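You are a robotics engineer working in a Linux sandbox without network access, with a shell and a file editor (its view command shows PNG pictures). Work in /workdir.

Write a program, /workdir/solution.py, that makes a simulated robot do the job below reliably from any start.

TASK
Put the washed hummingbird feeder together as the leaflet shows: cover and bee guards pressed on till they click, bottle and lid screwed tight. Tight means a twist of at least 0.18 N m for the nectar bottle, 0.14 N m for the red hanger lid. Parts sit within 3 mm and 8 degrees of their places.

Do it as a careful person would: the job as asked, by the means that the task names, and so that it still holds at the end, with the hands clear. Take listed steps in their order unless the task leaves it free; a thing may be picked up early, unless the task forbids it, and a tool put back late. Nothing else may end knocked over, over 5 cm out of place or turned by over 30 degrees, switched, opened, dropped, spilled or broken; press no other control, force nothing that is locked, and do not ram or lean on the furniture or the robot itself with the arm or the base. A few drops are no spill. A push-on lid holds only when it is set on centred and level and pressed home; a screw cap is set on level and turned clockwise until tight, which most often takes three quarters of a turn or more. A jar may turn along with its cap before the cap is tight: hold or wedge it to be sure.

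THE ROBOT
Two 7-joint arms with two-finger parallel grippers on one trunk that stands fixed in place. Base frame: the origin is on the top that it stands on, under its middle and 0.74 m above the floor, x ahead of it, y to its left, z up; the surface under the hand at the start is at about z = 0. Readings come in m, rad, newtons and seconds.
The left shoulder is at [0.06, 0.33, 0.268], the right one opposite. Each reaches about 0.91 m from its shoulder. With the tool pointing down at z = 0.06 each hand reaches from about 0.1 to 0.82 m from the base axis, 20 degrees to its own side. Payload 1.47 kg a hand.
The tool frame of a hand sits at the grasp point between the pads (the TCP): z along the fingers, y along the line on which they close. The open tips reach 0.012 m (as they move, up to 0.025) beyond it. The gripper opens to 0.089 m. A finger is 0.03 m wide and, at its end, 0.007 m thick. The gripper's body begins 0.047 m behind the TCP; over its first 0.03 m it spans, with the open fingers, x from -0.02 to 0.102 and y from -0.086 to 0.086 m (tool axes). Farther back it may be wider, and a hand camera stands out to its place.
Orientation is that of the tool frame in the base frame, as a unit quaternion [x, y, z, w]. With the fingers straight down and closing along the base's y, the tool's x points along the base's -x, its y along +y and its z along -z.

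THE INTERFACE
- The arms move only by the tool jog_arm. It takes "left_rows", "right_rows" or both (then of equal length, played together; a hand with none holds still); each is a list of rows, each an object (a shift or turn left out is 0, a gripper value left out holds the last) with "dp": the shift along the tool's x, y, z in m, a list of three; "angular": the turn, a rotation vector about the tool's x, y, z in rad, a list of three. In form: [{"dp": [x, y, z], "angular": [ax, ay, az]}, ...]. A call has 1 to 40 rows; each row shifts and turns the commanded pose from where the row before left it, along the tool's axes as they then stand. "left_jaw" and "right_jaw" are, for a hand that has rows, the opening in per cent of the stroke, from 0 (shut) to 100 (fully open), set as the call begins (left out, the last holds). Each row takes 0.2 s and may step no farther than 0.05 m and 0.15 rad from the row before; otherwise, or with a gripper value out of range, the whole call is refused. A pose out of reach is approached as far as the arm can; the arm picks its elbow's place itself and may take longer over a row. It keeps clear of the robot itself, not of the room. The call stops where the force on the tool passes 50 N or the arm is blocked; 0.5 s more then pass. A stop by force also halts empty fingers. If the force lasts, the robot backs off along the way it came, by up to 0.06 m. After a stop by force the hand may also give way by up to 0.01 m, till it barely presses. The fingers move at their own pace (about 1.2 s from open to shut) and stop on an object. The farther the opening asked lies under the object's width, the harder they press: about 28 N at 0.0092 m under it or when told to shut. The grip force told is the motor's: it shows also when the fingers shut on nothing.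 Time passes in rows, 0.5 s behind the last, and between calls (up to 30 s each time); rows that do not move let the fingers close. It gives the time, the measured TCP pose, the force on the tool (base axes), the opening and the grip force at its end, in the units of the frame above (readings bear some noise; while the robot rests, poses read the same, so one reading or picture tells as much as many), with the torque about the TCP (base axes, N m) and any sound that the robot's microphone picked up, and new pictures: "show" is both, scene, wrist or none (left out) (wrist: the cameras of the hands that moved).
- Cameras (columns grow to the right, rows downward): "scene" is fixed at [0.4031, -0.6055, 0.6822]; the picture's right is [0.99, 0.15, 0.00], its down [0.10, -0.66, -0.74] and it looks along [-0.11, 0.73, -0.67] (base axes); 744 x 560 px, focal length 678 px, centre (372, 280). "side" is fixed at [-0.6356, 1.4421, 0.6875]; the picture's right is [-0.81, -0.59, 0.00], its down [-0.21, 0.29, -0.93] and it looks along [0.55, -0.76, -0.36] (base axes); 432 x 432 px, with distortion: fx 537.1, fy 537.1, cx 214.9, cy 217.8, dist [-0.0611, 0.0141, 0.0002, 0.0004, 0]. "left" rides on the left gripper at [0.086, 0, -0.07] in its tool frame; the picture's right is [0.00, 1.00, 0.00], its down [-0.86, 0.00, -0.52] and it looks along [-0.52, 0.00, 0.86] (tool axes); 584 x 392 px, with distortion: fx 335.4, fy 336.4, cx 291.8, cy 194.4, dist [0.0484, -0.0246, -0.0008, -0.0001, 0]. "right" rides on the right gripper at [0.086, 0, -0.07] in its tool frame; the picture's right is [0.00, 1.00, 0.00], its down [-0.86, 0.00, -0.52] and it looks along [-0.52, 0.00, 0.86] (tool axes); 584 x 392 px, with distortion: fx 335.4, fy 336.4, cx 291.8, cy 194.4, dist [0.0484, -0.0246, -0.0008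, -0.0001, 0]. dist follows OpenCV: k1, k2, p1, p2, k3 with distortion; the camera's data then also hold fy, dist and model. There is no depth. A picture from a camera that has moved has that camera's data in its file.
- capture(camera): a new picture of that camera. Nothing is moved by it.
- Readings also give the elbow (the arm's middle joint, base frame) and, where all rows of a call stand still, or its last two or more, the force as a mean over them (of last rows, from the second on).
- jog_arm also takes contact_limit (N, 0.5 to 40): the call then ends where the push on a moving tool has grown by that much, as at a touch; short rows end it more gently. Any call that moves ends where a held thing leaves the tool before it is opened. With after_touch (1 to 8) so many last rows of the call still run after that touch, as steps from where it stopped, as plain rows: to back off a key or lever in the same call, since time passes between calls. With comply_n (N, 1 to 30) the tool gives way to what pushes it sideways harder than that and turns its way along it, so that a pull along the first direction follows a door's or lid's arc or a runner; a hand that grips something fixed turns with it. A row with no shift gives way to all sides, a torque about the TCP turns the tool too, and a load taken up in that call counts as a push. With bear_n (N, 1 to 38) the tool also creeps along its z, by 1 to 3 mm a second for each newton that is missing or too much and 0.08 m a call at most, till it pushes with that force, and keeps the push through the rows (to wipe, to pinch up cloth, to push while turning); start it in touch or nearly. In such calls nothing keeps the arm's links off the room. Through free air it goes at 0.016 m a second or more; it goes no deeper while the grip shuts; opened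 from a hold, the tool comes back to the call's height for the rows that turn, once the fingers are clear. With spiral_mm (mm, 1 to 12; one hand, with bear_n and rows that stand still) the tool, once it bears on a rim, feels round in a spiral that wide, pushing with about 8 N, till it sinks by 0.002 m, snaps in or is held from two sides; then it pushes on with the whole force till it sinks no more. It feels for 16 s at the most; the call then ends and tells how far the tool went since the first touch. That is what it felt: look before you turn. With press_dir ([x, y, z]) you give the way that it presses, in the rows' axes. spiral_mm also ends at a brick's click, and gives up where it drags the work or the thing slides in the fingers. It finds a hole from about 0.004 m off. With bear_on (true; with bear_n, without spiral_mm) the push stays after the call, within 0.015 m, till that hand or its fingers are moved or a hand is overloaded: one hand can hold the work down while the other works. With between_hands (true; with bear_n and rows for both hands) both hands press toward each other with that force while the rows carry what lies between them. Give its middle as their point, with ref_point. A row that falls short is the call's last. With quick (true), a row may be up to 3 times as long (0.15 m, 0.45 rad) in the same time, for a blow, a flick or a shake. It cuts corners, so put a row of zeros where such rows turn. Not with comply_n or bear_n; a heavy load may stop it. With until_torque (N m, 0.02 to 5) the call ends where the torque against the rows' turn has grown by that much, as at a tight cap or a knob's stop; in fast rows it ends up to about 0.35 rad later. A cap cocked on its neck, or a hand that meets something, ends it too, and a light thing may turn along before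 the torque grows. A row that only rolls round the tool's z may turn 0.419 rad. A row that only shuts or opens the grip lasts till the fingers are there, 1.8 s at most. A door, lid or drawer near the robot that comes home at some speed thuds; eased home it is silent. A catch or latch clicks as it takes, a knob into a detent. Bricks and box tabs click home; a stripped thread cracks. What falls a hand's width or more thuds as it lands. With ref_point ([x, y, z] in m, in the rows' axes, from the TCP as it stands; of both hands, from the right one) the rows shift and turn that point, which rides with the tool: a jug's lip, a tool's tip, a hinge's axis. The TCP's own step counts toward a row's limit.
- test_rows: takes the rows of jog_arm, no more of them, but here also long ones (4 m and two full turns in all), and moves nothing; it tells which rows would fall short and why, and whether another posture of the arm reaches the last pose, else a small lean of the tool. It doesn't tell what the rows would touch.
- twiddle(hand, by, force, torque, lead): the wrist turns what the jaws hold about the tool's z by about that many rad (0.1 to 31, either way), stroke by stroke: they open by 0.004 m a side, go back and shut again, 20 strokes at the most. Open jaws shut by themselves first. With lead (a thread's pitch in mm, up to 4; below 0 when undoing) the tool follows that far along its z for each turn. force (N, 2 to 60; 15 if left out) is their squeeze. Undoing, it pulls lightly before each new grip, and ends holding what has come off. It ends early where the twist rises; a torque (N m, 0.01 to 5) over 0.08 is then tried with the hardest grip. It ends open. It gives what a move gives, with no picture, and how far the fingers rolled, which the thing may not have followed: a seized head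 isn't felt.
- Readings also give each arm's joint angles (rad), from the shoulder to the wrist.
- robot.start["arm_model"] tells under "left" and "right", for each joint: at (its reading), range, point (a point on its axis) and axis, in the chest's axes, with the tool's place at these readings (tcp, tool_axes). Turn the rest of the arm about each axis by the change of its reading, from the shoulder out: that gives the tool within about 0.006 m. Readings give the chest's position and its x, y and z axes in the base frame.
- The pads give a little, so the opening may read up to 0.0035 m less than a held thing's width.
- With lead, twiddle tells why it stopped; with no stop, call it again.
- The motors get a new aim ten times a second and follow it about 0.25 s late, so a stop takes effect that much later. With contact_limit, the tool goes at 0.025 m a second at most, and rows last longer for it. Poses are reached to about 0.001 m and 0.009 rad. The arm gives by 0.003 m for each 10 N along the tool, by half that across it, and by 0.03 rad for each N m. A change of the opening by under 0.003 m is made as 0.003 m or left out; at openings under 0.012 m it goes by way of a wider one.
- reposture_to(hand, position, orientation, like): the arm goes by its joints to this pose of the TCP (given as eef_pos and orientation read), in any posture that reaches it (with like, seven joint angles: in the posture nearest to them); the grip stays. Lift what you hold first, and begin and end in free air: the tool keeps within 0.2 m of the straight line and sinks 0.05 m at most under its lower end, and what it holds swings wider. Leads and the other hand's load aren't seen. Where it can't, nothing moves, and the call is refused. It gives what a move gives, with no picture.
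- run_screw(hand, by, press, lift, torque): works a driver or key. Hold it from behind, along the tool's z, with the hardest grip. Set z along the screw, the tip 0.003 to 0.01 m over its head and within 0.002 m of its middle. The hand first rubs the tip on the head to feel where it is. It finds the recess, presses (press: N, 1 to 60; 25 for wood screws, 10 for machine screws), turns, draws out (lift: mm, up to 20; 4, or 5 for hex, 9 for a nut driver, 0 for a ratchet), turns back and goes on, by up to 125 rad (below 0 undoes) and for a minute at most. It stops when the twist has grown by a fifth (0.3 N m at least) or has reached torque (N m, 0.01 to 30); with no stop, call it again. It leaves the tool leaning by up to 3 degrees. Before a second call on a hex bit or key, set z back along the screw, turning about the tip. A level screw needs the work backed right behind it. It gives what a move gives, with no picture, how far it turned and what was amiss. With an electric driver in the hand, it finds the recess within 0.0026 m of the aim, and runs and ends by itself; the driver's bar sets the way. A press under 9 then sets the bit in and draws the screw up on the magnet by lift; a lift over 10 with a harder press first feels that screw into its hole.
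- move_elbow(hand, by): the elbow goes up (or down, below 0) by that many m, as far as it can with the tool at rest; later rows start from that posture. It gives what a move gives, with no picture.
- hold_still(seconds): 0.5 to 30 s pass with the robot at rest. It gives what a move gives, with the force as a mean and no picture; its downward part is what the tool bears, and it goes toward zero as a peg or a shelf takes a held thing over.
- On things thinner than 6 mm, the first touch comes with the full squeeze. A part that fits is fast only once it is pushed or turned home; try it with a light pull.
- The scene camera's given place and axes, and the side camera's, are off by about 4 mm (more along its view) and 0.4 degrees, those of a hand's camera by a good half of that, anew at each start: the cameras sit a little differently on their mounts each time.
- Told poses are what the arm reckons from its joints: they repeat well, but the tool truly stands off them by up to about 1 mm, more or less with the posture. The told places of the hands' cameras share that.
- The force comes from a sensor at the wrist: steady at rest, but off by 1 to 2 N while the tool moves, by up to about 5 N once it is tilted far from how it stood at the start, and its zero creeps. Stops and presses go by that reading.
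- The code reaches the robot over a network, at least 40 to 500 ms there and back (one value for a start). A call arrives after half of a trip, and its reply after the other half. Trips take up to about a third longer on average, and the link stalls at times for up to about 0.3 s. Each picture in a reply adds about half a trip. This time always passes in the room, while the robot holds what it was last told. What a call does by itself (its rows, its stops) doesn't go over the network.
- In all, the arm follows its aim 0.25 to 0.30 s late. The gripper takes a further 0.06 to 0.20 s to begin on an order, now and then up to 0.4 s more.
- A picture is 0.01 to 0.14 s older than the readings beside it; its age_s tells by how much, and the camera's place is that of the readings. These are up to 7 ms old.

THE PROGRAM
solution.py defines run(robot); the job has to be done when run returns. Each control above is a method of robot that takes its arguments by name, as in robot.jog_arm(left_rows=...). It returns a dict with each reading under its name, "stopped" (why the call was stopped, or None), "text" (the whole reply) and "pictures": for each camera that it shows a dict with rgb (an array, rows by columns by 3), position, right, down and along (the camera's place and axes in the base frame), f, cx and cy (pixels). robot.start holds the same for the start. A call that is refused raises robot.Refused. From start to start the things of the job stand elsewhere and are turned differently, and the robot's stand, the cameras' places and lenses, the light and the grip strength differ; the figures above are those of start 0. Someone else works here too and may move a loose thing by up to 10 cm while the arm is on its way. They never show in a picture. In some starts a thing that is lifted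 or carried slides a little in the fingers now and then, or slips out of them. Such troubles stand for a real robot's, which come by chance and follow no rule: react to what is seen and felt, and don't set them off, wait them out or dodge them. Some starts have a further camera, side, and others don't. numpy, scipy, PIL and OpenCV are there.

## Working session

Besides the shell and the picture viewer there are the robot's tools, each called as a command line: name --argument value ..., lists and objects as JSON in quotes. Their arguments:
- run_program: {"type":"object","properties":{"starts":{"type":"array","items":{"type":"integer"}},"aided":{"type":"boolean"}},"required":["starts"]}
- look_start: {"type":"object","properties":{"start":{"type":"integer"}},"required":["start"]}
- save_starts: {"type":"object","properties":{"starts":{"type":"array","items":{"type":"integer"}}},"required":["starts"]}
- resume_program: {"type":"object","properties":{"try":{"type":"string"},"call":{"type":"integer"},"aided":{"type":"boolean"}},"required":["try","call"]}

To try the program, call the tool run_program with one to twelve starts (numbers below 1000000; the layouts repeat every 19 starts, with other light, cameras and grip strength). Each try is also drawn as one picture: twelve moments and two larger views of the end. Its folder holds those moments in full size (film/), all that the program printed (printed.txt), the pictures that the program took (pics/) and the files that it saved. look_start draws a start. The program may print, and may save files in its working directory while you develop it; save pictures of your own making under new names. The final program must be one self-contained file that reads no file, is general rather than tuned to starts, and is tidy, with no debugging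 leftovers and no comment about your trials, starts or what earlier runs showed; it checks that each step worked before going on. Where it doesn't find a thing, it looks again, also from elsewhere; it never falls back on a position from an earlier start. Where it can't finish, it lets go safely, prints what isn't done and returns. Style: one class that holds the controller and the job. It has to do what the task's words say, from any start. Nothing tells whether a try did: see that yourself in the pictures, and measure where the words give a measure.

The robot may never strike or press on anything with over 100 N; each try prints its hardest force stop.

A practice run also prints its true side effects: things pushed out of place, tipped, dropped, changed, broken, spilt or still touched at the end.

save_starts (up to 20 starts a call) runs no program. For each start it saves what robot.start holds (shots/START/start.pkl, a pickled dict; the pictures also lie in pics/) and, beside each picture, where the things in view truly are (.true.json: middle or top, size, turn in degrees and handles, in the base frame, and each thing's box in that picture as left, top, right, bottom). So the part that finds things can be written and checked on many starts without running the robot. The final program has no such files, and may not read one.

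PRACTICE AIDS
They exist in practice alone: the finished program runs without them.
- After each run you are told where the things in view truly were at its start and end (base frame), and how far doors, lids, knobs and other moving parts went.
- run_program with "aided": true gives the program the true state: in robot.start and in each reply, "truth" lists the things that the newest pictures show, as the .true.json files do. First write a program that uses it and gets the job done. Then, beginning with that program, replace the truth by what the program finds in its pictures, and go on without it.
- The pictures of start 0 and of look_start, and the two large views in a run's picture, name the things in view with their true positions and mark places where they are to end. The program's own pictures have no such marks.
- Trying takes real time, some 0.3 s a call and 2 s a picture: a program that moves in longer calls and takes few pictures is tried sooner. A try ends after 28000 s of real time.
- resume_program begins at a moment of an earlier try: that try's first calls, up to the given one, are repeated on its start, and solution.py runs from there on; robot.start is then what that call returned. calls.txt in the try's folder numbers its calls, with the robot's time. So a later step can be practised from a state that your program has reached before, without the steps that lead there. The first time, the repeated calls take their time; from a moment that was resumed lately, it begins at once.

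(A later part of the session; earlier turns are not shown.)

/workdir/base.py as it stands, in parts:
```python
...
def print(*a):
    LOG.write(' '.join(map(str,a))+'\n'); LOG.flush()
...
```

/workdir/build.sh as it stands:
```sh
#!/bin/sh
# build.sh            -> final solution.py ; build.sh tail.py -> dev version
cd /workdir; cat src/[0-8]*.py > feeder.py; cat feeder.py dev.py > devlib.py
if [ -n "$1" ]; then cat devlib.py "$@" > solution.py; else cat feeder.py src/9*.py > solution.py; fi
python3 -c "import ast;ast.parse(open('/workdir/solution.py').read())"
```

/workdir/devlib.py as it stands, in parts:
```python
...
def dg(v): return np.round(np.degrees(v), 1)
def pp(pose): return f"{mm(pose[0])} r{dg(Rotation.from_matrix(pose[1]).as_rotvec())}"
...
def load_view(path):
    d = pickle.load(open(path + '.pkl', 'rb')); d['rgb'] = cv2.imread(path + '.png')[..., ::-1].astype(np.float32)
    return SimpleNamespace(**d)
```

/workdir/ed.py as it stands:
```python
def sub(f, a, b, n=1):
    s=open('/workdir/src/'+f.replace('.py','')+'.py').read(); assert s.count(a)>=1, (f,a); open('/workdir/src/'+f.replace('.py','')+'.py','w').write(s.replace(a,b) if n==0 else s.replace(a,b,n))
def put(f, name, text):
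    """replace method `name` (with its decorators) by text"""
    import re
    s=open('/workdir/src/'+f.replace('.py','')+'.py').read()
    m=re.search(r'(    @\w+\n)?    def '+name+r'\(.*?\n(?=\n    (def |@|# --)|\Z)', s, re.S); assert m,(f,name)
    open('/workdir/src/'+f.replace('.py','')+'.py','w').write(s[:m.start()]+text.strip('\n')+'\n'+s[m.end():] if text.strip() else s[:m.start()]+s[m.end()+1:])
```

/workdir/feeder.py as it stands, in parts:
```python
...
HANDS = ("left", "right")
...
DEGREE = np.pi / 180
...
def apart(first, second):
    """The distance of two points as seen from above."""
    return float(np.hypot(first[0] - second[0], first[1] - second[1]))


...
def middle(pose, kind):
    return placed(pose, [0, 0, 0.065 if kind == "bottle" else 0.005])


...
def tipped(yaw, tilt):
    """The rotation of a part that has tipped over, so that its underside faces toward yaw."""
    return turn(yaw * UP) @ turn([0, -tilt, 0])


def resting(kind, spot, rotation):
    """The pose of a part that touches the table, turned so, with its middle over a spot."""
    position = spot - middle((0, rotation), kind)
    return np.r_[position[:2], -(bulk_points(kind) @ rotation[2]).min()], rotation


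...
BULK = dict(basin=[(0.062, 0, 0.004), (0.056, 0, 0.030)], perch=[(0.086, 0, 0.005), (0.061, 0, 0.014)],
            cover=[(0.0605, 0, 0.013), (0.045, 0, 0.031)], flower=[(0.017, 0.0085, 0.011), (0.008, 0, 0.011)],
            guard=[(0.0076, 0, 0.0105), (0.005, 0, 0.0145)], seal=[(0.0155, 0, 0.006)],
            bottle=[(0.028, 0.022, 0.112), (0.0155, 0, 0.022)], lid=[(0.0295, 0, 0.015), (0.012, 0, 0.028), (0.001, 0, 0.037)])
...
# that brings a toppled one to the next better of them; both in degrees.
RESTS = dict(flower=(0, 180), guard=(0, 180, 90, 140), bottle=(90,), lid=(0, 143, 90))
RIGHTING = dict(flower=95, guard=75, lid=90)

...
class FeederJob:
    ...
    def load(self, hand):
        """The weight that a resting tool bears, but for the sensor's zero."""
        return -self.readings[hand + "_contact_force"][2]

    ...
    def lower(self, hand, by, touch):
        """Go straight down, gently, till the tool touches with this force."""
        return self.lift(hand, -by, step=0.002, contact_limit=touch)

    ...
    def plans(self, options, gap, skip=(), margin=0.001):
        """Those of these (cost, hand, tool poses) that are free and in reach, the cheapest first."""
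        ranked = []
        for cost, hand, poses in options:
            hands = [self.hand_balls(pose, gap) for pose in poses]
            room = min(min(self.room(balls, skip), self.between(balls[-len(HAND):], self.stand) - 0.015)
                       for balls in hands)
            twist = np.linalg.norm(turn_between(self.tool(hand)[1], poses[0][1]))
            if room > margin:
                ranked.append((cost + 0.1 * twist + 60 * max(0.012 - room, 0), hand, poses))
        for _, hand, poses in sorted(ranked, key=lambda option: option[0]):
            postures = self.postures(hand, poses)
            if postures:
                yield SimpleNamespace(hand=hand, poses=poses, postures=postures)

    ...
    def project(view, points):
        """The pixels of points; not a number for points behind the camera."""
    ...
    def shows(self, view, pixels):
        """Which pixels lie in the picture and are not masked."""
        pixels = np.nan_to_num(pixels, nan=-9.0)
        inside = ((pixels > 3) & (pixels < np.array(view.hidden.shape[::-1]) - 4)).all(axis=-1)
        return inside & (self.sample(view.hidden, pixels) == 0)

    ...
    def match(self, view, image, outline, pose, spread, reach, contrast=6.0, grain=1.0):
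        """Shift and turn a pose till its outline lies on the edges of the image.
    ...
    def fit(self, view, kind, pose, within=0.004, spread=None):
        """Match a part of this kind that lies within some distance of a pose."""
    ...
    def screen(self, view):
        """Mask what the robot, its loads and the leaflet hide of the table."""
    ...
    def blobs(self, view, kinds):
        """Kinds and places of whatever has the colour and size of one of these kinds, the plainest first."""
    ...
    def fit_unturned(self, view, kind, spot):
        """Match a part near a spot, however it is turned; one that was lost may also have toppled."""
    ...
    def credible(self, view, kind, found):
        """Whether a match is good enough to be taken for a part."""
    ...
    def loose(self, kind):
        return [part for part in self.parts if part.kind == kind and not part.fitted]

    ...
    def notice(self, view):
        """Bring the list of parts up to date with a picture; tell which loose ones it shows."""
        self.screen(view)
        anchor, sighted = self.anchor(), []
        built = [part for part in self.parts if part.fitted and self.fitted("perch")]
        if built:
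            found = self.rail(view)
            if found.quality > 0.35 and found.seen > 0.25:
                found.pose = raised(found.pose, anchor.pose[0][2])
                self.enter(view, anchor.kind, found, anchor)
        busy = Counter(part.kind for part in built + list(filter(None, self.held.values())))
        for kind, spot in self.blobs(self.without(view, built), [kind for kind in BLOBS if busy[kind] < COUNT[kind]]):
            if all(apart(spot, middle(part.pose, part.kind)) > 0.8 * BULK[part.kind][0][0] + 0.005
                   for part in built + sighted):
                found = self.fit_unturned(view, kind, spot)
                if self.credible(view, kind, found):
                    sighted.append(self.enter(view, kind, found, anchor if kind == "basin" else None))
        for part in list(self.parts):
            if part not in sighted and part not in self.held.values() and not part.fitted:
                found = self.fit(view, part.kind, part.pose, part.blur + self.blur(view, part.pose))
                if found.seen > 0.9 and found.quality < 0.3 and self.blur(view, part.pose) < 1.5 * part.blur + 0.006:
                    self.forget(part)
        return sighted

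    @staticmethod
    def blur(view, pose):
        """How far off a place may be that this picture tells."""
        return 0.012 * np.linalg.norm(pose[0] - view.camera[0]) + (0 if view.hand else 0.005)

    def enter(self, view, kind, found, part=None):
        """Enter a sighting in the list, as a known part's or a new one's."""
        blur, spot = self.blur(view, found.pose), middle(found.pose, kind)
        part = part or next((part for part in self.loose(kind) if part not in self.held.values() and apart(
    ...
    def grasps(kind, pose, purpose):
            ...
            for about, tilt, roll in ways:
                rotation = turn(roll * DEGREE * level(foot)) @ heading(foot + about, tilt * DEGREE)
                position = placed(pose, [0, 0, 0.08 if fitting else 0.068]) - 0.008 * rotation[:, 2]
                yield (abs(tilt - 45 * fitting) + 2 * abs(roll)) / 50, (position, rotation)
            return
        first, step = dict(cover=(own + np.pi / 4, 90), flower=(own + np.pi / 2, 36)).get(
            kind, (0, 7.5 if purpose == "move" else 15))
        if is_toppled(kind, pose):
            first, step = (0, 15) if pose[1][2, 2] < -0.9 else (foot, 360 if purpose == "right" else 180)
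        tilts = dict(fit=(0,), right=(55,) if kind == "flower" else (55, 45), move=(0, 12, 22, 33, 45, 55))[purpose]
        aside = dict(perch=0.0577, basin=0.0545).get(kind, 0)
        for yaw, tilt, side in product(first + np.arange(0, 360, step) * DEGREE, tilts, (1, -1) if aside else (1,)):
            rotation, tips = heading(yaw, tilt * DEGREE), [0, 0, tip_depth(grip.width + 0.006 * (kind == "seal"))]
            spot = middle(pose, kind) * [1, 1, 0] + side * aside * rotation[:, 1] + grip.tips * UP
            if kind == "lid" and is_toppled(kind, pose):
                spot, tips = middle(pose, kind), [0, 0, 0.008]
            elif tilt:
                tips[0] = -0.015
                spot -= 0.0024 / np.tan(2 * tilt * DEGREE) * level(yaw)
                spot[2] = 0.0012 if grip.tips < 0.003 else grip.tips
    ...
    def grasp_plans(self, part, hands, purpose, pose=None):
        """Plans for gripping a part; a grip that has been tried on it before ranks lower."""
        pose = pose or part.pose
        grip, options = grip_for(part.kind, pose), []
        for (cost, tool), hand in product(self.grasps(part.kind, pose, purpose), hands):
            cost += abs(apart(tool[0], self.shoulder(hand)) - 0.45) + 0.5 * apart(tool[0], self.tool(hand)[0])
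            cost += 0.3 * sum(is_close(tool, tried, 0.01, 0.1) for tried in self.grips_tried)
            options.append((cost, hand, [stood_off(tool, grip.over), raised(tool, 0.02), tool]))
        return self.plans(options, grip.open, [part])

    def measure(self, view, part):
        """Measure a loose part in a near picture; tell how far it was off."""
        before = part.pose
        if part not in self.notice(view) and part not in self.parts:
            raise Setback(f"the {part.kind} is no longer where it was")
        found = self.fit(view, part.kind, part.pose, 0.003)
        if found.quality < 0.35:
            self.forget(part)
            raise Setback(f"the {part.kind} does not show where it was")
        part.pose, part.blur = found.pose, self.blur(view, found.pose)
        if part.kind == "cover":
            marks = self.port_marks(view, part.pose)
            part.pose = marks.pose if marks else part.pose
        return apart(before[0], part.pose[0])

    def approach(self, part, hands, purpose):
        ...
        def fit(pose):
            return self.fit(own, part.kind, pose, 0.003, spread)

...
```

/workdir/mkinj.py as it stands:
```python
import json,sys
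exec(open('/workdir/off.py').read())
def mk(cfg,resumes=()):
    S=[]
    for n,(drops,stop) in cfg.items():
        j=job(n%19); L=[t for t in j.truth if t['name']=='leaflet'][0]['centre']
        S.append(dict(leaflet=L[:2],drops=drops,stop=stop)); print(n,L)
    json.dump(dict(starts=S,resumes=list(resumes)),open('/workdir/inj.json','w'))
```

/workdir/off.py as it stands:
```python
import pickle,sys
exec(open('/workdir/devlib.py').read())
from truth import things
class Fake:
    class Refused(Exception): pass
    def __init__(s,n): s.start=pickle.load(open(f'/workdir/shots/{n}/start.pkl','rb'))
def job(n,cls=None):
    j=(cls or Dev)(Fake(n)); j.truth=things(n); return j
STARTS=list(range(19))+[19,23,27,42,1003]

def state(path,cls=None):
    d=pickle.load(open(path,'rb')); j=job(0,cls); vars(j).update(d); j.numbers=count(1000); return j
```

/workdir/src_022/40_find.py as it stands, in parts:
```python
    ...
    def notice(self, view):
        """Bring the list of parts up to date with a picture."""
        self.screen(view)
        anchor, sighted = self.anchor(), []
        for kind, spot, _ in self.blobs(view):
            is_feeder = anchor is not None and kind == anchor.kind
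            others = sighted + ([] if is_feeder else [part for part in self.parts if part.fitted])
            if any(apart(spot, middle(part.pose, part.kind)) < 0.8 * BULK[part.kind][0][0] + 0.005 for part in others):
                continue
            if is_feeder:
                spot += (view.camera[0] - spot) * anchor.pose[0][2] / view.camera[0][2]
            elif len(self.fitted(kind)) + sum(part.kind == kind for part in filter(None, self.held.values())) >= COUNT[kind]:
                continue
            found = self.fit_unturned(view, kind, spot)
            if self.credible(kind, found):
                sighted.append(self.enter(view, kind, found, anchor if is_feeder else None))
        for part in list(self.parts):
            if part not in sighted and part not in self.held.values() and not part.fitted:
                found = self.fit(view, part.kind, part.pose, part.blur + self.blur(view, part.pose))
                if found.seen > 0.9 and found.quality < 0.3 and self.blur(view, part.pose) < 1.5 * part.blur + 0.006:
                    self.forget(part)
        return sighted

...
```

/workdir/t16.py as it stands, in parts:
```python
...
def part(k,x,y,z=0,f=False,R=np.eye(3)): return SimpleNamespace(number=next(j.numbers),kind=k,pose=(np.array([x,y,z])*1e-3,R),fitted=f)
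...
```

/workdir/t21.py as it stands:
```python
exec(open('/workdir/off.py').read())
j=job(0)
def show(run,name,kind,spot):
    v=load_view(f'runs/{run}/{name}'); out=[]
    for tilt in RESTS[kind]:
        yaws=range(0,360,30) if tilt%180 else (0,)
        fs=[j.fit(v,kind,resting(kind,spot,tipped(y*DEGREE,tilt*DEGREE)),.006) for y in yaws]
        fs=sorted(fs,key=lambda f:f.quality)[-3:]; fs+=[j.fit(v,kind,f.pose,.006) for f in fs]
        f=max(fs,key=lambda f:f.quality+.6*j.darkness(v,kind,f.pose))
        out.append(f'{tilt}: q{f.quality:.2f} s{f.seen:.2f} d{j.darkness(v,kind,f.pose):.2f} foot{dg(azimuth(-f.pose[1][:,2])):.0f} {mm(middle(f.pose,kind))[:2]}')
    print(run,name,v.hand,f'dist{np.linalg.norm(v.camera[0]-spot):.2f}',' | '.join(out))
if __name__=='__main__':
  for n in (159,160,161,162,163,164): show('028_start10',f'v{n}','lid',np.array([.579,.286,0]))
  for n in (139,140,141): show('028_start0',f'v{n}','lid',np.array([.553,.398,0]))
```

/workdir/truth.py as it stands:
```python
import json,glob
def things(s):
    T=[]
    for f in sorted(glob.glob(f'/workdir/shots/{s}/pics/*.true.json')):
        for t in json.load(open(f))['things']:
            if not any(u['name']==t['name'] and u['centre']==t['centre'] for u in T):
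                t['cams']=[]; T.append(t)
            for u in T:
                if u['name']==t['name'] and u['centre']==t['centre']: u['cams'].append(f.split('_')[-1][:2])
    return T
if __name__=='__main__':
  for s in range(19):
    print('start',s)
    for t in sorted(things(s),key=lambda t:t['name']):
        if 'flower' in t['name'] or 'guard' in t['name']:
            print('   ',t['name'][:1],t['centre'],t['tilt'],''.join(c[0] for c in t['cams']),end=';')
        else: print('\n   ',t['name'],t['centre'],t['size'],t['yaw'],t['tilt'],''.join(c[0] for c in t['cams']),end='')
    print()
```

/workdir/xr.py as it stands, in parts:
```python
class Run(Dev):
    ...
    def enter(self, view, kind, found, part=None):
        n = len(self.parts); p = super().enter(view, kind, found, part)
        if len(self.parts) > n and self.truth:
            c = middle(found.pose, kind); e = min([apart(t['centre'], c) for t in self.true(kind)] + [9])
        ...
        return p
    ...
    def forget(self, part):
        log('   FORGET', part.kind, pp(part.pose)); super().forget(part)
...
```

```bash
cd /workdir && python3 - <<'EOF'
from ed import *
sub('40_find','''            if part not in sighted and part not in self.held.values() and not part.fitted:
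                found = self.fit(view, part.kind, part.pose, part.blur + self.blur(view, part.pose))
                if found.seen > 0.9 and found.quality < 0.3 and self.blur(view, part.pose) < 1.5 * part.blur + 0.006:
                    self.forget(part)
        return sighted
''','''            if part not in sighted and part not in self.held.values() and not part.fitted:
                self.review(view, part)

    def review(self, view, part):
        """Correct or drop the entry of a part that a picture ought to show as it is known, but does not."""
        blur = self.blur(view, part.pose)
        known = self.fit(view, part.kind, part.pose, part.blur + blur)
        if known.seen > 0.9 and known.quality < 0.6 and blur < 1.5 * part.blur + 0.006:
            found = self.fit_unturned(view, part.kind, middle(part.pose, part.kind))
            if found.quality > max(known.quality + 0.2, 0.7) and self.credible(view, part.kind, found):
                self.enter(view, part.kind, found, part)
            elif known.quality < 0.3:
                self.forget(part)
''')
sub('40_find','"""Bring the list of parts up to date with a picture; tell which loose ones it shows."""','"""Bring the list of parts up to date with a picture."""')
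sub('50_hold','''        """Measure a loose part in a near picture; tell how far it was off."""
        before = part.pose
        if part not in self.notice(view) and part not in self.parts:''','''        """Measure a loose part in a near picture."""
        self.notice(view)
        if part not in self.parts:''')
sub('50_hold','''            part.pose = marks.pose if marks else part.pose
        return apart(before[0], part.pose[0])
''','''            part.pose = marks.pose if marks else part.pose
''')
sub('00_head','bottle=(90,), lid=(0, 143, 90))','seal=(0, 90), bottle=(90,), lid=(0, 143, 90))')
sub('00_head','RIGHTING = dict(flower=95, guard=75, lid=90)','RIGHTING = dict(flower=95, guard=75, seal=75, lid=90)')
sub('50_hold','''            first, step = (0, 15) if pose[1][2, 2] < -0.9 else (foot, 360 if purpose == "right" else 180)
''','''            first, step = (0, 15) if pose[1][2, 2] < -0.9 else (foot, 360 if purpose == "right" else 180)
            if (kind, purpose) == ("guard", "move"):
                step = 15
''')
sub('50_hold','''        return self.plans(options, grip.open, [part])''','''        return self.plans(options, grip.open, [part], -0.005 if part.awkward and purpose == "move" else 0.001)''')
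sub('50_hold','''"""Plans for gripping a part; a grip that has been tried on it before ranks lower."""''','''"""Plans for gripping a part. A grip that has been tried before ranks lower; where none was
        found before, the fingers may use up the margins that things are given."""''')
EOF
grep -n "notice(" src/* | grep -v "def " | cut -c1-120; ./build.sh xr.py; cat > t22.py <<'EOF'
exec(open('/workdir/t21.py').read().replace("__name__=='__main__'","0"))
import glob
for n in range(116,143):
    try:
        v=load_view(f'runs/028_start17/v{n}')
    except: continue
    p=j.project(v,np.array([[.259,.087,.015]]))
    if j.shows(v,p).all() and n in (118,119,120,125,126,127,134,135,141,142): show('028_start17',f'v{n}','seal',np.array([.259,.087,0]))
j=state(sorted(glob.glob('runs/028_start3/state*.pkl'))[-1]); g=j.loose('guard')[0]; print(pp(g.pose),pp(j.leaflet))
for kind in ('guard','flower','seal'):
  g.kind=kind
  for x in (.6,.606,.612,.618):
    out=[]
    for pose in [resting(kind,np.array([x-BULK[kind][0][0]+.0076,.342,0]),tipped(y*DEGREE,t*DEGREE)) for y,t in ((0,0),(0,90),(90,90),(45,90))[:4 if kind=='guard' else 1]]:
        for g.awkward in (0,1):
            pl=next(j.grasp_plans(g,HANDS,'move',pose),None); out.append('-' if pl is None else f"{dg(np.arccos(-pl.poses[-1][1][2,2])):.0f}")
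    print(kind,x,out)
EOF
python3 t22.py
```

```text
src/40_find.py:226:        self.notice(view)
src/40_find.py:254:            self.notice(self.scene())
src/40_find.py:271:                        self.notice(self.scene())
src/40_find.py:295:            self.notice(view)
src/50_hold.py:68:        self.notice(view)
src/60_steps.py:16:        self.notice(view)
028_start17 v118 right dist0.50 0: q0.60 s1.00 d0.00 foot-180 [265.4  94.5] | 90: q1.00 s1.00 d0.00 foot-112 [258.   87.7]
028_start17 v119 right dist0.18 0: q0.25 s1.00 d0.00 foot-180 [262.6  93.3] | 90: q0.81 s1.00 d0.00 foot69 [255.   85.9]
028_start17 v120 None dist1.10 0: q0.38 s1.00 d0.00 foot-180 [257.8  87.9] | 90: q1.00 s1.00 d0.00 foot-111 [250.4  93.4]
028_start17 v125 left dist0.54 0: q0.56 s0.73 d0.00 foot-180 [257.1  81.3] | 90: q1.00 s0.77 d0.00 foot-111 [259.2  88. ]
028_start17 v126 None dist1.10 0: q0.34 s1.00 d0.00 foot-180 [253.8  80.8] | 90: q1.00 s1.00 d0.00 foot-111 [250.4  93.4]
028_start17 v127 left dist0.54 0: q0.64 s1.00 d0.00 foot-180 [259.8  78.1] | 90: q0.83 s1.00 d0.00 foot70 [258.4  84.7]
028_start17 v134 left dist0.54 0: q0.67 s0.75 d0.00 foot-180 [258.1  81.1] | 90: q1.00 s0.76 d0.00 foot68 [258.   84.1]
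028_start17 v135 left dist0.18 0: q0.10 s1.00 d0.00 foot-180 [261.   94.1] | 90: q0.98 s1.00 d0.00 foot-111 [260.2  88.4]
028_start17 v141 left dist0.54 0: q0.64 s0.75 d0.00 foot-180 [257.5  80.6] | 90: q1.00 s0.77 d0.00 foot-112 [259.1  87.5]
028_start17 v142 left dist0.18 0: q0.11 s1.00 d0.00 foot-180 [258.7  94.3] | 90: q1.00 s1.00 d0.00 foot-111 [259.9  88.2]
[609.7 348.9   7.6] r[ 46.9 -80.9  46.9] [723.6 317.5   0. ] r[  0.    0.  -87.9]
guard 0.6 ['55', '0', '55', '0', '55', '0', '55', '0']
guard 0.606 ['55', '0', '55', '0', '55', '0', '55', '0']
guard 0.612 ['-', '55', '-', '55', '-', '55', '-', '55']
guard 0.618 ['-', '-', '-', '-', '-', '-', '-', '-']
flower 0.6 ['0', '0']
flower 0.606 ['55', '0']
flower 0.612 ['55', '0']
flower 0.618 ['-', '55']
seal 0.6 ['0', '0']
seal 0.606 ['0', '0']
seal 0.612 ['55', '0']
seal 0.618 ['55', '55']
```

```bash
cd /workdir && python3 - <<'EOF'
from ed import *
sub('20_move','ranked.append((cost + 0.1 * twist + 60 * max(0.012 - room, 0), hand, poses))','ranked.append((cost + 0.1 * twist + 60 * max(0.012 - room, 0) + 300 * max(-room, 0), hand, poses))')
EOF
cat > stcall.py <<'EOF'
import pickle,glob,sys,re
for run in sys.argv[1:]:
    C=open(f'/workdir/runs/{run}/calls.txt').read().split('\n')
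    for f in sorted(glob.glob(f'/workdir/runs/{run}/state*.pkl')):
        d=pickle.load(open(f,'rb')); n=int(f[-7:-4]); print(run,f[-12:],round(d['readings']['time'],1),'|',' ; '.join(c[:34] for c in C if re.match(rf'\s*({n}|{n+1})\b',c)))
EOF
python3 stcall.py 028_start17 028_start10 028_start3 | cut -c1-130; head -3 runs/028_start3/calls.txt | cut -c1-150
```

```text
028_start17 state261.pkl 490.6 | 261 489.1 s capture ; 262 490.6 s jog_arm
028_start17 state391.pkl 719.9 | 391 718.4 s reposture_to ; 392 719.9 s jog_arm
028_start17 state411.pkl 755.6 | 411 754.1 s reposture_to ; 412 755.6 s jog_arm
028_start17 state424.pkl 777.0 | 424 775.5 s reposture_to ; 425 777.0 s jog_arm
028_start17 state437.pkl 799.5 | 437 797.3 s reposture_to ; 438 799.5 s jog_arm
028_start10 state147.pkl 282.8 | 147 282.8 s jog_arm ; 148 284.3 s reposture_to
028_start10 state192.pkl 363.5 | 192 361.0 s jog_arm ; 193 363.5 s jog_arm
028_start10 state522.pkl 963.2 | 522 959.3 s jog_arm ; 523 960.4 s jog_arm
028_start10 state614.pkl 1156.1 | 614 1152.7 s jog_arm ; 615 1154.1 s jog_arm
028_start10 state627.pkl 1180.4 | 627 1175.8 s reposture_to ; 628 1177.2 s jog_arm
028_start10 state674.pkl 1303.4 | 674 1299.2 s jog_arm ; 675 1301.0 s jog_arm
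028_start10 state697.pkl 1368.5 | 697 1364.3 s jog_arm ; 698 1366.3 s jog_arm
028_start10 state721.pkl 1438.0 | 721 1434.0 s jog_arm ; 722 1435.6 s jog_arm
028_start10 state745.pkl 1506.3 | 745 1502.1 s jog_arm ; 746 1503.9 s jog_arm
028_start10 state768.pkl 1573.1 | 768 1569.1 s jog_arm ; 769 1570.9 s jog_arm
028_start3 state153.pkl 280.8 | 153 279.4 s capture ; 154 280.8 s jog_arm
028_start3 state192.pkl 361.9 | 192 359.9 s reposture_to ; 193 361.9 s jog_arm
028_start3 state227.pkl 422.7 | 227 420.9 s jog_arm ; 228 422.7 s jog_arm
028_start3 state231.pkl 428.4 | 231 427.0 s jog_arm ; 232 428.4 s jog_arm
028_start3 state244.pkl 450.4 | 244 449.0 s reposture_to ; 245 450.4 s jog_arm
028_start3 state280.pkl 518.9 | 280 517.6 s reposture_to ; 281 518.9 s jog_arm
028_start3 state346.pkl 635.1 | 346 633.1 s reposture_to ; 347 635.1 s jog_arm
028_start3 state347.pkl 637.2 | 347 635.1 s jog_arm ; 348 637.2 s jog_arm
028_start3 state552.pkl 986.0 | 552 984.7 s reposture_to ; 553 986.0 s jog_arm
028_start3 state553.pkl 988.0 | 553 986.0 s jog_arm ; 554 988.0 s jog_arm
1 4.7 s capture
2 9.0 s reposture_to
3 11.2 s reposture_to
```

```bash
cd /workdir && grep ' 1156.1 s' runs/028_start10/calls.txt; python3 - <<'EOF'
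exec(open('/workdir/mkinj.py').read())
mk({},[dict(state='028_start17/state391',drops=[['bottle',20,0],['lid',140,90]]),dict(state='028_start10/state614',drops=[]),dict(state='028_start3/state280',drops=[],stop='guard')])
EOF
./build.sh xr.py xi.py
```

```text
617 1156.1 s jog_arm
```

resume_program --try "028_start17" --call 392 --aided true

```text
start 17: the program ran to its end; ended at 1251 s after 249 calls; force stops 0; side effects: none; picture: runs/029_start17/film.png
truly, at the start (base frame, m): nectar basin middle [0.227, 0.031, 0.015], turned -168.0 degrees; green perch ring middle [0.262, 0.259, 0.006], turned -6.0 degrees; white feeder flower middle [0.548, 0.277, 0.006], turned 155.0 degrees; white feeder flower middle [0.393, 0.343, 0.006], turned -56.0 degrees; white feeder flower middle [0.455, 0.249, 0.006], turned 97.0 degrees; white feeder flower middle [0.364, 0.129, 0.006], turned 0.0 degrees; black seal ring middle [0.393, -0.397, 0.003], turned -85.0 degrees; red basin cover middle [0.194, -0.176, 0.016], turned -110.0 degrees; yellow bee guard middle [0.441, 0.062, 0.007], turned -115.0 degrees; yellow bee guard middle [0.342, 0.008, 0.007], turned -111.0 degrees; yellow bee guard middle [0.544, 0.179, 0.007], turned 90.0 degrees; yellow bee guard middle [0.562, -0.112, 0.007], turned 149.0 degrees; nectar bottle middle [0.493, -0.26, 0.028], turned -29.0 degrees; red hanger lid middle [0.278, -0.336, 0.018], turned -21.0 degrees; leaflet middle [0.709, 0.094, 0.133], turned -85.0 degrees
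truly, at the end (base frame, m): nectar basin middle [0.379, -0.131, 0.015], turned -166.0 degrees; green perch ring middle [0.378, -0.13, 0.01], turned -4.0 degrees; white feeder flower middle [0.405, -0.162, 0.04], turned -84.0 degrees; white feeder flower middle [0.347, -0.157, 0.04], turned -142.0 degrees; white feeder flower middle [0.352, -0.099, 0.04], turned 24.0 degrees; white feeder flower middle [0.409, -0.104, 0.04], turned 38.0 degrees; black seal ring middle [0.379, -0.131, 0.037], turned -169.0 degrees; red basin cover middle [0.379, -0.131, 0.038], turned -94.0 degrees; yellow bee guard middle [0.352, -0.099, 0.053], turned -30.0 degrees; yellow bee guard middle [0.41, -0.104, 0.053], turned -54.0 degrees; yellow bee guard middle [0.347, -0.157, 0.053], turned 176.0 degrees; yellow bee guard middle [0.405, -0.162, 0.053], turned -125.0 degrees; nectar bottle middle [0.379, -0.131, 0.096], turned -15.0 degrees; red hanger lid middle [0.379, -0.131, 0.16], turned -23.0 degrees; leaflet middle [0.709, 0.094, 0.133], turned -85.0 degrees
Setback in placing bottle 1 of 1: drop did not register
Setback in placing lid 1 of 1: the lid slipped out of the left hand
The feeder is put together.
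```

resume_program --try "028_start10" --call 616 --aided true

```text
start 10: the program ran to its end; ended at 1575 s after 160 calls; force stops 0; side effects: none; picture: runs/030_start10/film.png
truly, at the start (base frame, m): nectar basin middle [0.351, 0.26, 0.015], turned -92.0 degrees; green perch ring middle [0.272, 0.451, 0.006], turned -166.0 degrees; white feeder flower middle [0.427, 0.614, 0.006], turned -41.0 degrees; white feeder flower middle [0.552, 0.498, 0.006], turned 70.0 degrees; white feeder flower middle [0.514, 0.048, 0.006], turned 27.0 degrees; white feeder flower middle [0.491, 0.606, 0.006], turned 170.0 degrees; black seal ring middle [0.453, 0.225, 0.003], turned 8.0 degrees; red basin cover middle [0.195, 0.116, 0.016], turned 81.0 degrees; yellow bee guard middle [0.477, 0.323, 0.007], turned 104.0 degrees; yellow bee guard middle [0.556, 0.205, 0.007], turned -136.0 degrees; yellow bee guard middle [0.346, 0.078, 0.007], turned -76.0 degrees; yellow bee guard middle [0.299, -0.122, 0.007], turned 71.0 degrees; nectar bottle middle [0.494, -0.066, 0.028], turned 122.0 degrees; red hanger lid middle [0.382, 0.141, 0.018], turned 110.0 degrees; leaflet middle [0.718, 0.233, 0.133], turned -86.0 degrees
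truly, at the end (base frame, m): nectar basin middle [0.309, -0.025, 0.015], turned -105.0 degrees; green perch ring middle [0.308, -0.025, 0.01], turned -180.0 degrees; white feeder flower middle [0.28, -0.054, 0.04], turned -135.0 degrees; white feeder flower middle [0.28, 0.005, 0.04], turned 135.0 degrees; white feeder flower middle [0.337, 0.005, 0.04], turned -28.0 degrees; white feeder flower middle [0.338, -0.054, 0.04], turned -117.0 degrees; black seal ring middle [0.309, -0.024, 0.037], turned -48.0 degrees; red basin cover middle [0.309, -0.025, 0.038], turned 90.0 degrees; yellow bee guard middle [0.338, -0.053, 0.053], turned 0.0 degrees; yellow bee guard middle [0.28, -0.054, 0.053], turned 134.0 degrees; yellow bee guard middle [0.338, 0.005, 0.053], turned -89.0 degrees; yellow bee guard middle [0.28, 0.004, 0.053], turned -4.0 degrees; nectar bottle middle [0.309, -0.025, 0.096], turned -23.0 degrees; red hanger lid middle [0.311, -0.026, 0.15], turned -78.0 degrees
Setback in placing lid 1 of 1: the lid has moved
Setback in placing lid 1 of 1: the lid has moved
Setback in placing lid 1 of 1: the lid has moved
Setback in screwing the lid tight: the lid has not become tight
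Setback in screwing the lid tight: the lid has not become tight
Setback in screwing the lid tight: the lid has not become tight
Setback in screwing the lid tight: the lid has not become tight
Setback in screwing the lid tight: the lid has not become tight
Not done: screwing the lid tight
```

resume_program --try "028_start3" --call 281 --aided true

```text
start 3: the program ran to its end; ended at 765 s after 136 calls; force stops 0; side effects: none; picture: runs/031_start3/film.png
truly, at the start (base frame, m): nectar basin middle [0.431, 0.287, 0.015], turned 86.0 degrees; green perch ring middle [0.27, 0.513, 0.006], turned 36.0 degrees; white feeder flower middle [0.519, 0.517, 0.006], turned 127.0 degrees; white feeder flower middle [0.48, 0.172, 0.006], turned -147.0 degrees; white feeder flower middle [0.451, 0.582, 0.006], turned -87.0 degrees; white feeder flower middle [0.319, 0.258, 0.006], turned 36.0 degrees; black seal ring middle [0.181, -0.021, 0.003], turned 117.0 degrees; red basin cover middle [0.34, 0.058, 0.016], turned -169.0 degrees; yellow bee guard middle [0.573, 0.359, 0.007], turned -121.0 degrees; yellow bee guard middle [0.418, 0.428, 0.007], turned 22.0 degrees; yellow bee guard middle [0.229, 0.174, 0.007], turned 148.0 degrees; yellow bee guard middle [0.187, -0.165, 0.007], turned -117.0 degrees; nectar bottle middle [0.522, 0.018, 0.028], turned -108.0 degrees; red hanger lid middle [0.358, -0.137, 0.018], turned -118.0 degrees; leaflet middle [0.723, 0.318, 0.133], turned -88.0 degrees
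truly, at the end (base frame, m): nectar basin middle [0.284, 0.18, 0.015], turned 10.0 degrees; green perch ring middle [0.284, 0.181, 0.01], turned -40.0 degrees; white feeder flower middle [0.282, 0.221, 0.04], turned 128.0 degrees; white feeder flower middle [0.325, 0.183, 0.04], turned 79.0 degrees; white feeder flower middle [0.244, 0.177, 0.04], turned 113.0 degrees; white feeder flower middle [0.287, 0.139, 0.04], turned -52.0 degrees; black seal ring middle [0.181, -0.021, 0.003], turned 117.0 degrees; red basin cover middle [0.284, 0.18, 0.038], turned 139.0 degrees; yellow bee guard middle [0.287, 0.139, 0.053], turned 2.0 degrees; yellow bee guard middle [0.243, 0.177, 0.053], turned 143.0 degrees; yellow bee guard middle [0.325, 0.183, 0.053], turned 151.0 degrees; yellow bee guard middle [0.281, 0.221, 0.053], turned -114.0 degrees; nectar bottle middle [0.522, 0.018, 0.028], turned -108.0 degrees; red hanger lid middle [0.358, -0.137, 0.018], turned -118.0 degrees
The feeder is put together.
```

```bash
cd /workdir; grep -n -E '^##|TRUE (lid|bottle)|NEW .* (lid|seal|bottle)|measure |FORGET|hold (lid|seal)|attach lid' runs/029_start17/log.txt | cut -c1-130 | head -40; echo; grep -n -E '^##|TRUE lid|NEW .* lid|measure lid|FORGET lid|hold lid|attach lid' runs/030_start10/log.txt | cut -c1-150 | head -20
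```

```text
10:   NEW true seal v121 left [258.9  88.2  15.5] q1.00 s1.00 c18 blur5
15:   measure seal [259.6  89.3  15.5] r[ 53.5 -78.   53.5] true-own [ -0.6  -2.3 -19.5] yaw -21.0 tilt 90
23:   measure seal [257.8  83.8  15.5] r[-84.4 -58.1 -84.4] true-own [  1.2   3.2 -19.5] yaw -21.0 tilt 90
29:   measure seal [259.6  89.4  15.5] r[ 53.6 -77.9  53.6] true-own [ -0.6  -2.4 -19.5] yaw -21.0 tilt 90
35:   measure seal [259.8  89.2  15.5] r[ 53.6 -78.   53.6] true-own [ -0.8  -2.2 -19.5] yaw -21.0 tilt 90
48:   hold seal [250.8  66.6  76. ] r[ 53.7 -77.8  53.7] true-own [ -0.8  -2.6 -20. ] yaw -21.0 tilt 90
53:   hold seal [281.1  59.4  70.3] r[ -2.8 -15.  -20.9] true-own [-1.1  0.6 -5.3] yaw -127.0 tilt 165
58:   FORGET seal [280.1  60.    0. ] r[  0.   0. -21.]
61:   NEW true seal v130 None [274.2  67.7   5. ] q1.00 s0.82 c35 blur18
70:   measure seal [283.2  62.4   0. ] r[0. 0. 0.] true-own [-0.2  0.6  0. ] yaw -128.0 tilt 180
83:   hold seal [282.7  62.2  58.3] r[0.  0.1 0.1] true-own [ 0.3 -0.2 -0.3] yaw -125.0 tilt 180
88:   hold seal [ 360.  -120.7   85.9] r[ -0.1  -0.1 -44.5] true-own [ 0.  -0.3  0.1] yaw -170.0 tilt 180
103:   measure bottle [ 546.2 -278.1   28. ] r[-14.5 -89.1 -14.5] true-own [-0.1  0.3 -0. ] yaw -29.0 tilt 90
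121:## DROP bottle 20 0 [ 360.4 -122.     0. ]
123:   TRUE bottle [ 367. -113.  106.] yaw -16.0 tilt 0 [ 50. 162.] 
125:## Setback in placing bottle 1 of 1: drop did not register
142:   measure bottle [487.2 -32.7  28. ] r[-40.9 -83.1 -40.9] true-own [-0.1  0.3 -0. ] yaw -142.0 tilt 90
146:   measure bottle [487.1 -32.7  28. ] r[-41.  -83.1 -41. ] true-own [-0.   0.3 -0. ] yaw -142.0 tilt 90
234:   measure lid [ 277.7 -335.7    0. ] r[0. 0. 0.] true-own [ 0.3 -0.3  0. ] yaw -21.0 tilt 0
247:   hold lid [ 277.6 -335.8   69.4] r[-0.1  0.   0.1] true-own [-0.6 -0.2 -0.4] yaw -21.0 tilt 0
251:## DROP lid 140 90 [ 369.2 -136.6    0. ]
253:   TRUE lid [278. -25.  18.] yaw -21.0 tilt 0 [ 0. 37.] 
254:   FORGET lid [ 277.9 -335.9    0. ] r[0. 0. 0.]
255:## Setback in placing lid 1 of 1: the lid slipped out of the left hand
259:   NEW true lid v156 None [269.7 -19.8   5. ] q0.59 s1.00 c9 blur17
270:   measure lid [277.  -23.7   0. ] r[0. 0. 0.] true-own [ 1.  -1.3  0. ] yaw -21.0 tilt 0
274:   measure lid [276.4 -23.6   0. ] r[0. 0. 0.] true-own [ 1.6 -1.4  0. ] yaw -21.0 tilt 0
287:   hold lid [276.5 -22.8  69.9] r[ 0.  -0.   0.1] true-own [ 0.5 -2.2  0.1] yaw -21.0 tilt 0
293:   hold lid [ 366.9 -136.3  186.7] r[ 0.  -0.   0.1] true-own [ 0.1 -2.7 -0.7] yaw -21.0 tilt 0
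299:   attach lid [ 368.  -135.1  141. ] r[0.  0.  0.1] true-own [ 1.  -1.9  6. ] yaw -21.0 tilt 0
348:## The feeder is put together.

3:   NEW true lid v159 None [566.9 298.3   5. ] q0.72 s1.00 c34 blur17
15:   measure lid [578.9 286.1   0. ] r[0. 0. 0.] true-own [  2.1   0.9 -18. ] yaw 104.0 tilt 143
19:## Setback in placing lid 1 of 1: the lid has moved
23:   measure lid [578.9 286.6   0. ] r[0. 0. 0.] true-own [  2.1   0.4 -18. ] yaw 104.0 tilt 143
27:## Setback in placing lid 1 of 1: the lid has moved
31:   measure lid [578.9 286.2   0. ] r[0. 0. 0.] true-own [  2.1   0.8 -18. ] yaw 104.0 tilt 143
35:## Setback in placing lid 1 of 1: the lid has moved
39:   measure lid [579.  287.1   0. ] r[0. 0. 0.] true-own [  2.   -0.1 -18. ] yaw 104.0 tilt 143
52:   hold lid [579.6 285.8  69.7] r[0. 0. 0.] true-own [  1.4   2.2 -17.7] yaw 104.0 tilt 143
59:   hold lid [298.4 -13.6 187.1] r[ 0.1 -0.1  0.1] true-own [  1.6   1.6 -18.1] yaw 104.0 tilt 143
71:   attach lid [296.3 -13.5 141. ] r[0.  0.  0.1] true-own [ -0.3   1.5 -10. ] yaw 99.0 tilt 179
100:## Setback in screwing the lid tight: the lid has not become tight
129:## Setback in screwing the lid tight: the lid has not become tight
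156:## Setback in screwing the lid tight: the lid has not become tight
184:## Setback in screwing the lid tight: the lid has not become tight
212:## Setback in screwing the lid tight: the lid has not become tight
213:## Not done: screwing the lid tight
```

```bash
cd /workdir && ls runs/030_start10/state*; cat > t23.py <<'EOF'
exec(open('/workdir/off.py').read())
import glob
j=state(sorted(glob.glob('runs/030_start10/state*.pkl'))[0]); p=j.loose('lid')[0]; print(pp(p.pose),p.blur,j.missed.keys())
v=load_view('runs/030_start10/v163'); print(v.hand, j.blur(v,p.pose))
k=j.fit(v,'lid',p.pose,p.blur+j.blur(v,p.pose)); print(k.quality,k.seen)
j.screen(v); k=j.fit(v,'lid',p.pose,p.blur+j.blur(v,p.pose)); print('screened',k.quality,k.seen)
f=j.fit_unturned(v,'lid',middle(p.pose,'lid')); print(pp(f.pose),f.quality,f.seen)
print(list(j.blobs(v,['lid'])))
EOF
python3 t23.py
```

```text
runs/030_start10/state626.pkl
runs/030_start10/state630.pkl
runs/030_start10/state634.pkl
runs/030_start10/state682.pkl
runs/030_start10/state706.pkl
runs/030_start10/state728.pkl
runs/030_start10/state751.pkl
runs/030_start10/state774.pkl
[578.9 286.1   0. ] r[0. 0. 0.] 0.0022344478784830854 dict_keys(['guard', 'seal', 'lid'])
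left 0.002239658005467757
0.2807017543859649 1.0
screened 0.37209302325581395 0.7543859649122807
[568.9 283.9  30.2] r[-164.5  -23.1  -55. ] 1.0 0.6615384615384615
[]
```

```bash
cd /workdir && python3 - <<'EOF'
from ed import *
sub('40_find','''        if known.seen > 0.9 and known.quality < 0.6 and''','''        if known.seen > 0.5 and known.quality < 0.6 and''')
sub('40_find','''            elif known.quality < 0.3:
                self.forget(part)''','''            elif known.quality < 0.3 and known.seen > 0.9:
                self.forget(part)''')
exec(open('/workdir/mkinj.py').read())
mk({},[dict(state='028_start10/state614',drops=[])])
EOF
./build.sh xr.py xi.py
```

```text
(no output)
```

resume_program --try "028_start10" --call 616 --aided true

```text
start 10: the program ran to its end; ended at 1400 s after 118 calls; force stops 0; side effects: none; picture: runs/032_start10/film.png
truly, at the start (base frame, m): nectar basin middle [0.351, 0.26, 0.015], turned -92.0 degrees; green perch ring middle [0.272, 0.451, 0.006], turned -166.0 degrees; white feeder flower middle [0.427, 0.614, 0.006], turned -41.0 degrees; white feeder flower middle [0.552, 0.498, 0.006], turned 70.0 degrees; white feeder flower middle [0.514, 0.048, 0.006], turned 27.0 degrees; white feeder flower middle [0.491, 0.606, 0.006], turned 170.0 degrees; black seal ring middle [0.453, 0.225, 0.003], turned 8.0 degrees; red basin cover middle [0.195, 0.116, 0.016], turned 81.0 degrees; yellow bee guard middle [0.477, 0.323, 0.007], turned 104.0 degrees; yellow bee guard middle [0.556, 0.205, 0.007], turned -136.0 degrees; yellow bee guard middle [0.346, 0.078, 0.007], turned -76.0 degrees; yellow bee guard middle [0.299, -0.122, 0.007], turned 71.0 degrees; nectar bottle middle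 [0.494, -0.066, 0.028], turned 122.0 degrees; red hanger lid middle [0.382, 0.141, 0.018], turned 110.0 degrees; leaflet middle [0.718, 0.233, 0.133], turned -86.0 degrees
truly, at the end (base frame, m): nectar basin middle [0.305, -0.019, 0.015], turned -91.0 degrees; green perch ring middle [0.304, -0.02, 0.01], turned -165.0 degrees; white feeder flower middle [0.284, -0.054, 0.04], turned -121.0 degrees; white feeder flower middle [0.27, 0.002, 0.04], turned 149.0 degrees; white feeder flower middle [0.325, 0.016, 0.04], turned -14.0 degrees; white feeder flower middle [0.34, -0.041, 0.04], turned -103.0 degrees; black seal ring middle [0.305, -0.018, 0.037], turned -34.0 degrees; red basin cover middle [0.305, -0.019, 0.038], turned 104.0 degrees; yellow bee guard middle [0.34, -0.04, 0.053], turned 14.0 degrees; yellow bee guard middle [0.284, -0.055, 0.053], turned 148.0 degrees; yellow bee guard middle [0.326, 0.016, 0.053], turned -75.0 degrees; yellow bee guard middle [0.27, 0.002, 0.053], turned 10.0 degrees; nectar bottle middle [0.305, -0.019, 0.096], turned -6.0 degrees; red hanger lid middle [0.305, -0.019, 0.16], turned -142.0 degrees
The feeder is put together.
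```

```bash
cd /workdir && cp -r src src_032 && ./build.sh && awk 'length>120 {print FILENAME":"FNR": "length}' src/* | tr '\n' ' '; echo; python3 - <<'EOF'
import ast,re,collections
s=open('/workdir/solution.py').read(); t=ast.parse(s)
names=collections.Counter(re.findall(r'[A-Za-z_]\w*',s))
defs=[n.name for n in ast.walk(t) if isinstance(n,(ast.FunctionDef,ast.ClassDef))]+[a.asname or a.name for n in ast.walk(t) if isinstance(n,(ast.Import,ast.ImportFrom)) for a in n.names]+[x.id for n in t.body if isinstance(n,ast.Assign) for g in n.targets for x in ast.walk(g) if isinstance(x,ast.Name)]
print('unused',[d for d in defs if names[d]<2])
for f in ast.walk(t):
    if isinstance(f,ast.FunctionDef):
        st={x.id for x in ast.walk(f) if isinstance(x,ast.Name) and isinstance(x.ctx,ast.Store)}|{a.arg for a in f.args.args}; ld={x.id for x in ast.walk(f) if isinstance(x,ast.Name) and isinstance(x.ctx,ast.Load)}
        u=st-ld-{'_','self'}
        if u: print(f.name,u)
print('nodoc',[f.name for f in ast.walk(t) if isinstance(f,ast.FunctionDef) and not ast.get_docstring(f) and f.end_lineno-f.lineno>5])
EOF
awk 'length>120' src/*
```

```text
src/00_head.py:208: 127 src/20_move.py:80: 121 src/20_move.py:113: 121 src/20_move.py:121: 130 src/40_find.py:288: 132 src/50_hold.py:102: 134 src/50_hold.py:231: 124 src/60_steps.py:276: 121 src/60_steps.py:289: 126 
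unused ['__init__']
sweep {'hand'}
nodoc ['__init__', 'read_chain', 'adjust_mount', 'run', 'outline']
            bottle=[(0.028, 0.022, 0.112), (0.0155, 0, 0.022)], lid=[(0.0295, 0, 0.015), (0.012, 0, 0.028), (0.001, 0, 0.037)])
                if min(self.arm_room(arm), self.leeway(hand, joints, np.r_[arm, self.hand_balls(tool, STROKE)])) < 0.012:
            needed = np.minimum(np.minimum(ends[0] - 0.002 + 0.002 * steps, ends[1] - 0.002 + 0.002 * steps[::-1]), 0.02)
        ways.sort(key=lambda way: np.linalg.norm(np.diff([stops[index] for index in way], axis=0), axis=1).sum() + 0.2 * len(way))
            roll = turn([0, 0, -1.3 * np.sign(self.joints(hand)[6] * self.forward(hand, self.joints(hand))[2][6] @ rotation[:, 2])])
        view = self.look(hand, raised(plan.poses[-1], BULK[part.kind][-1][2] + 0.012 if part.kind != "bottle" else 0.055), step=0.015)
        spots = [spot for margin in (0.03, 0.012) for spot in sorted(self.free_spots(part, radius + margin), key=cost)[:40]]
            room = min(self.room(self.hand_balls((spot + heights[-1] * UP, heading(yaw)), 0.08), feeder) for yaw in yaws)
        return self.call("jog_arm", **{hand + "_rows": [dict(angular=[0, 0, angle / number])] * number}, **options)["stopped"]
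```

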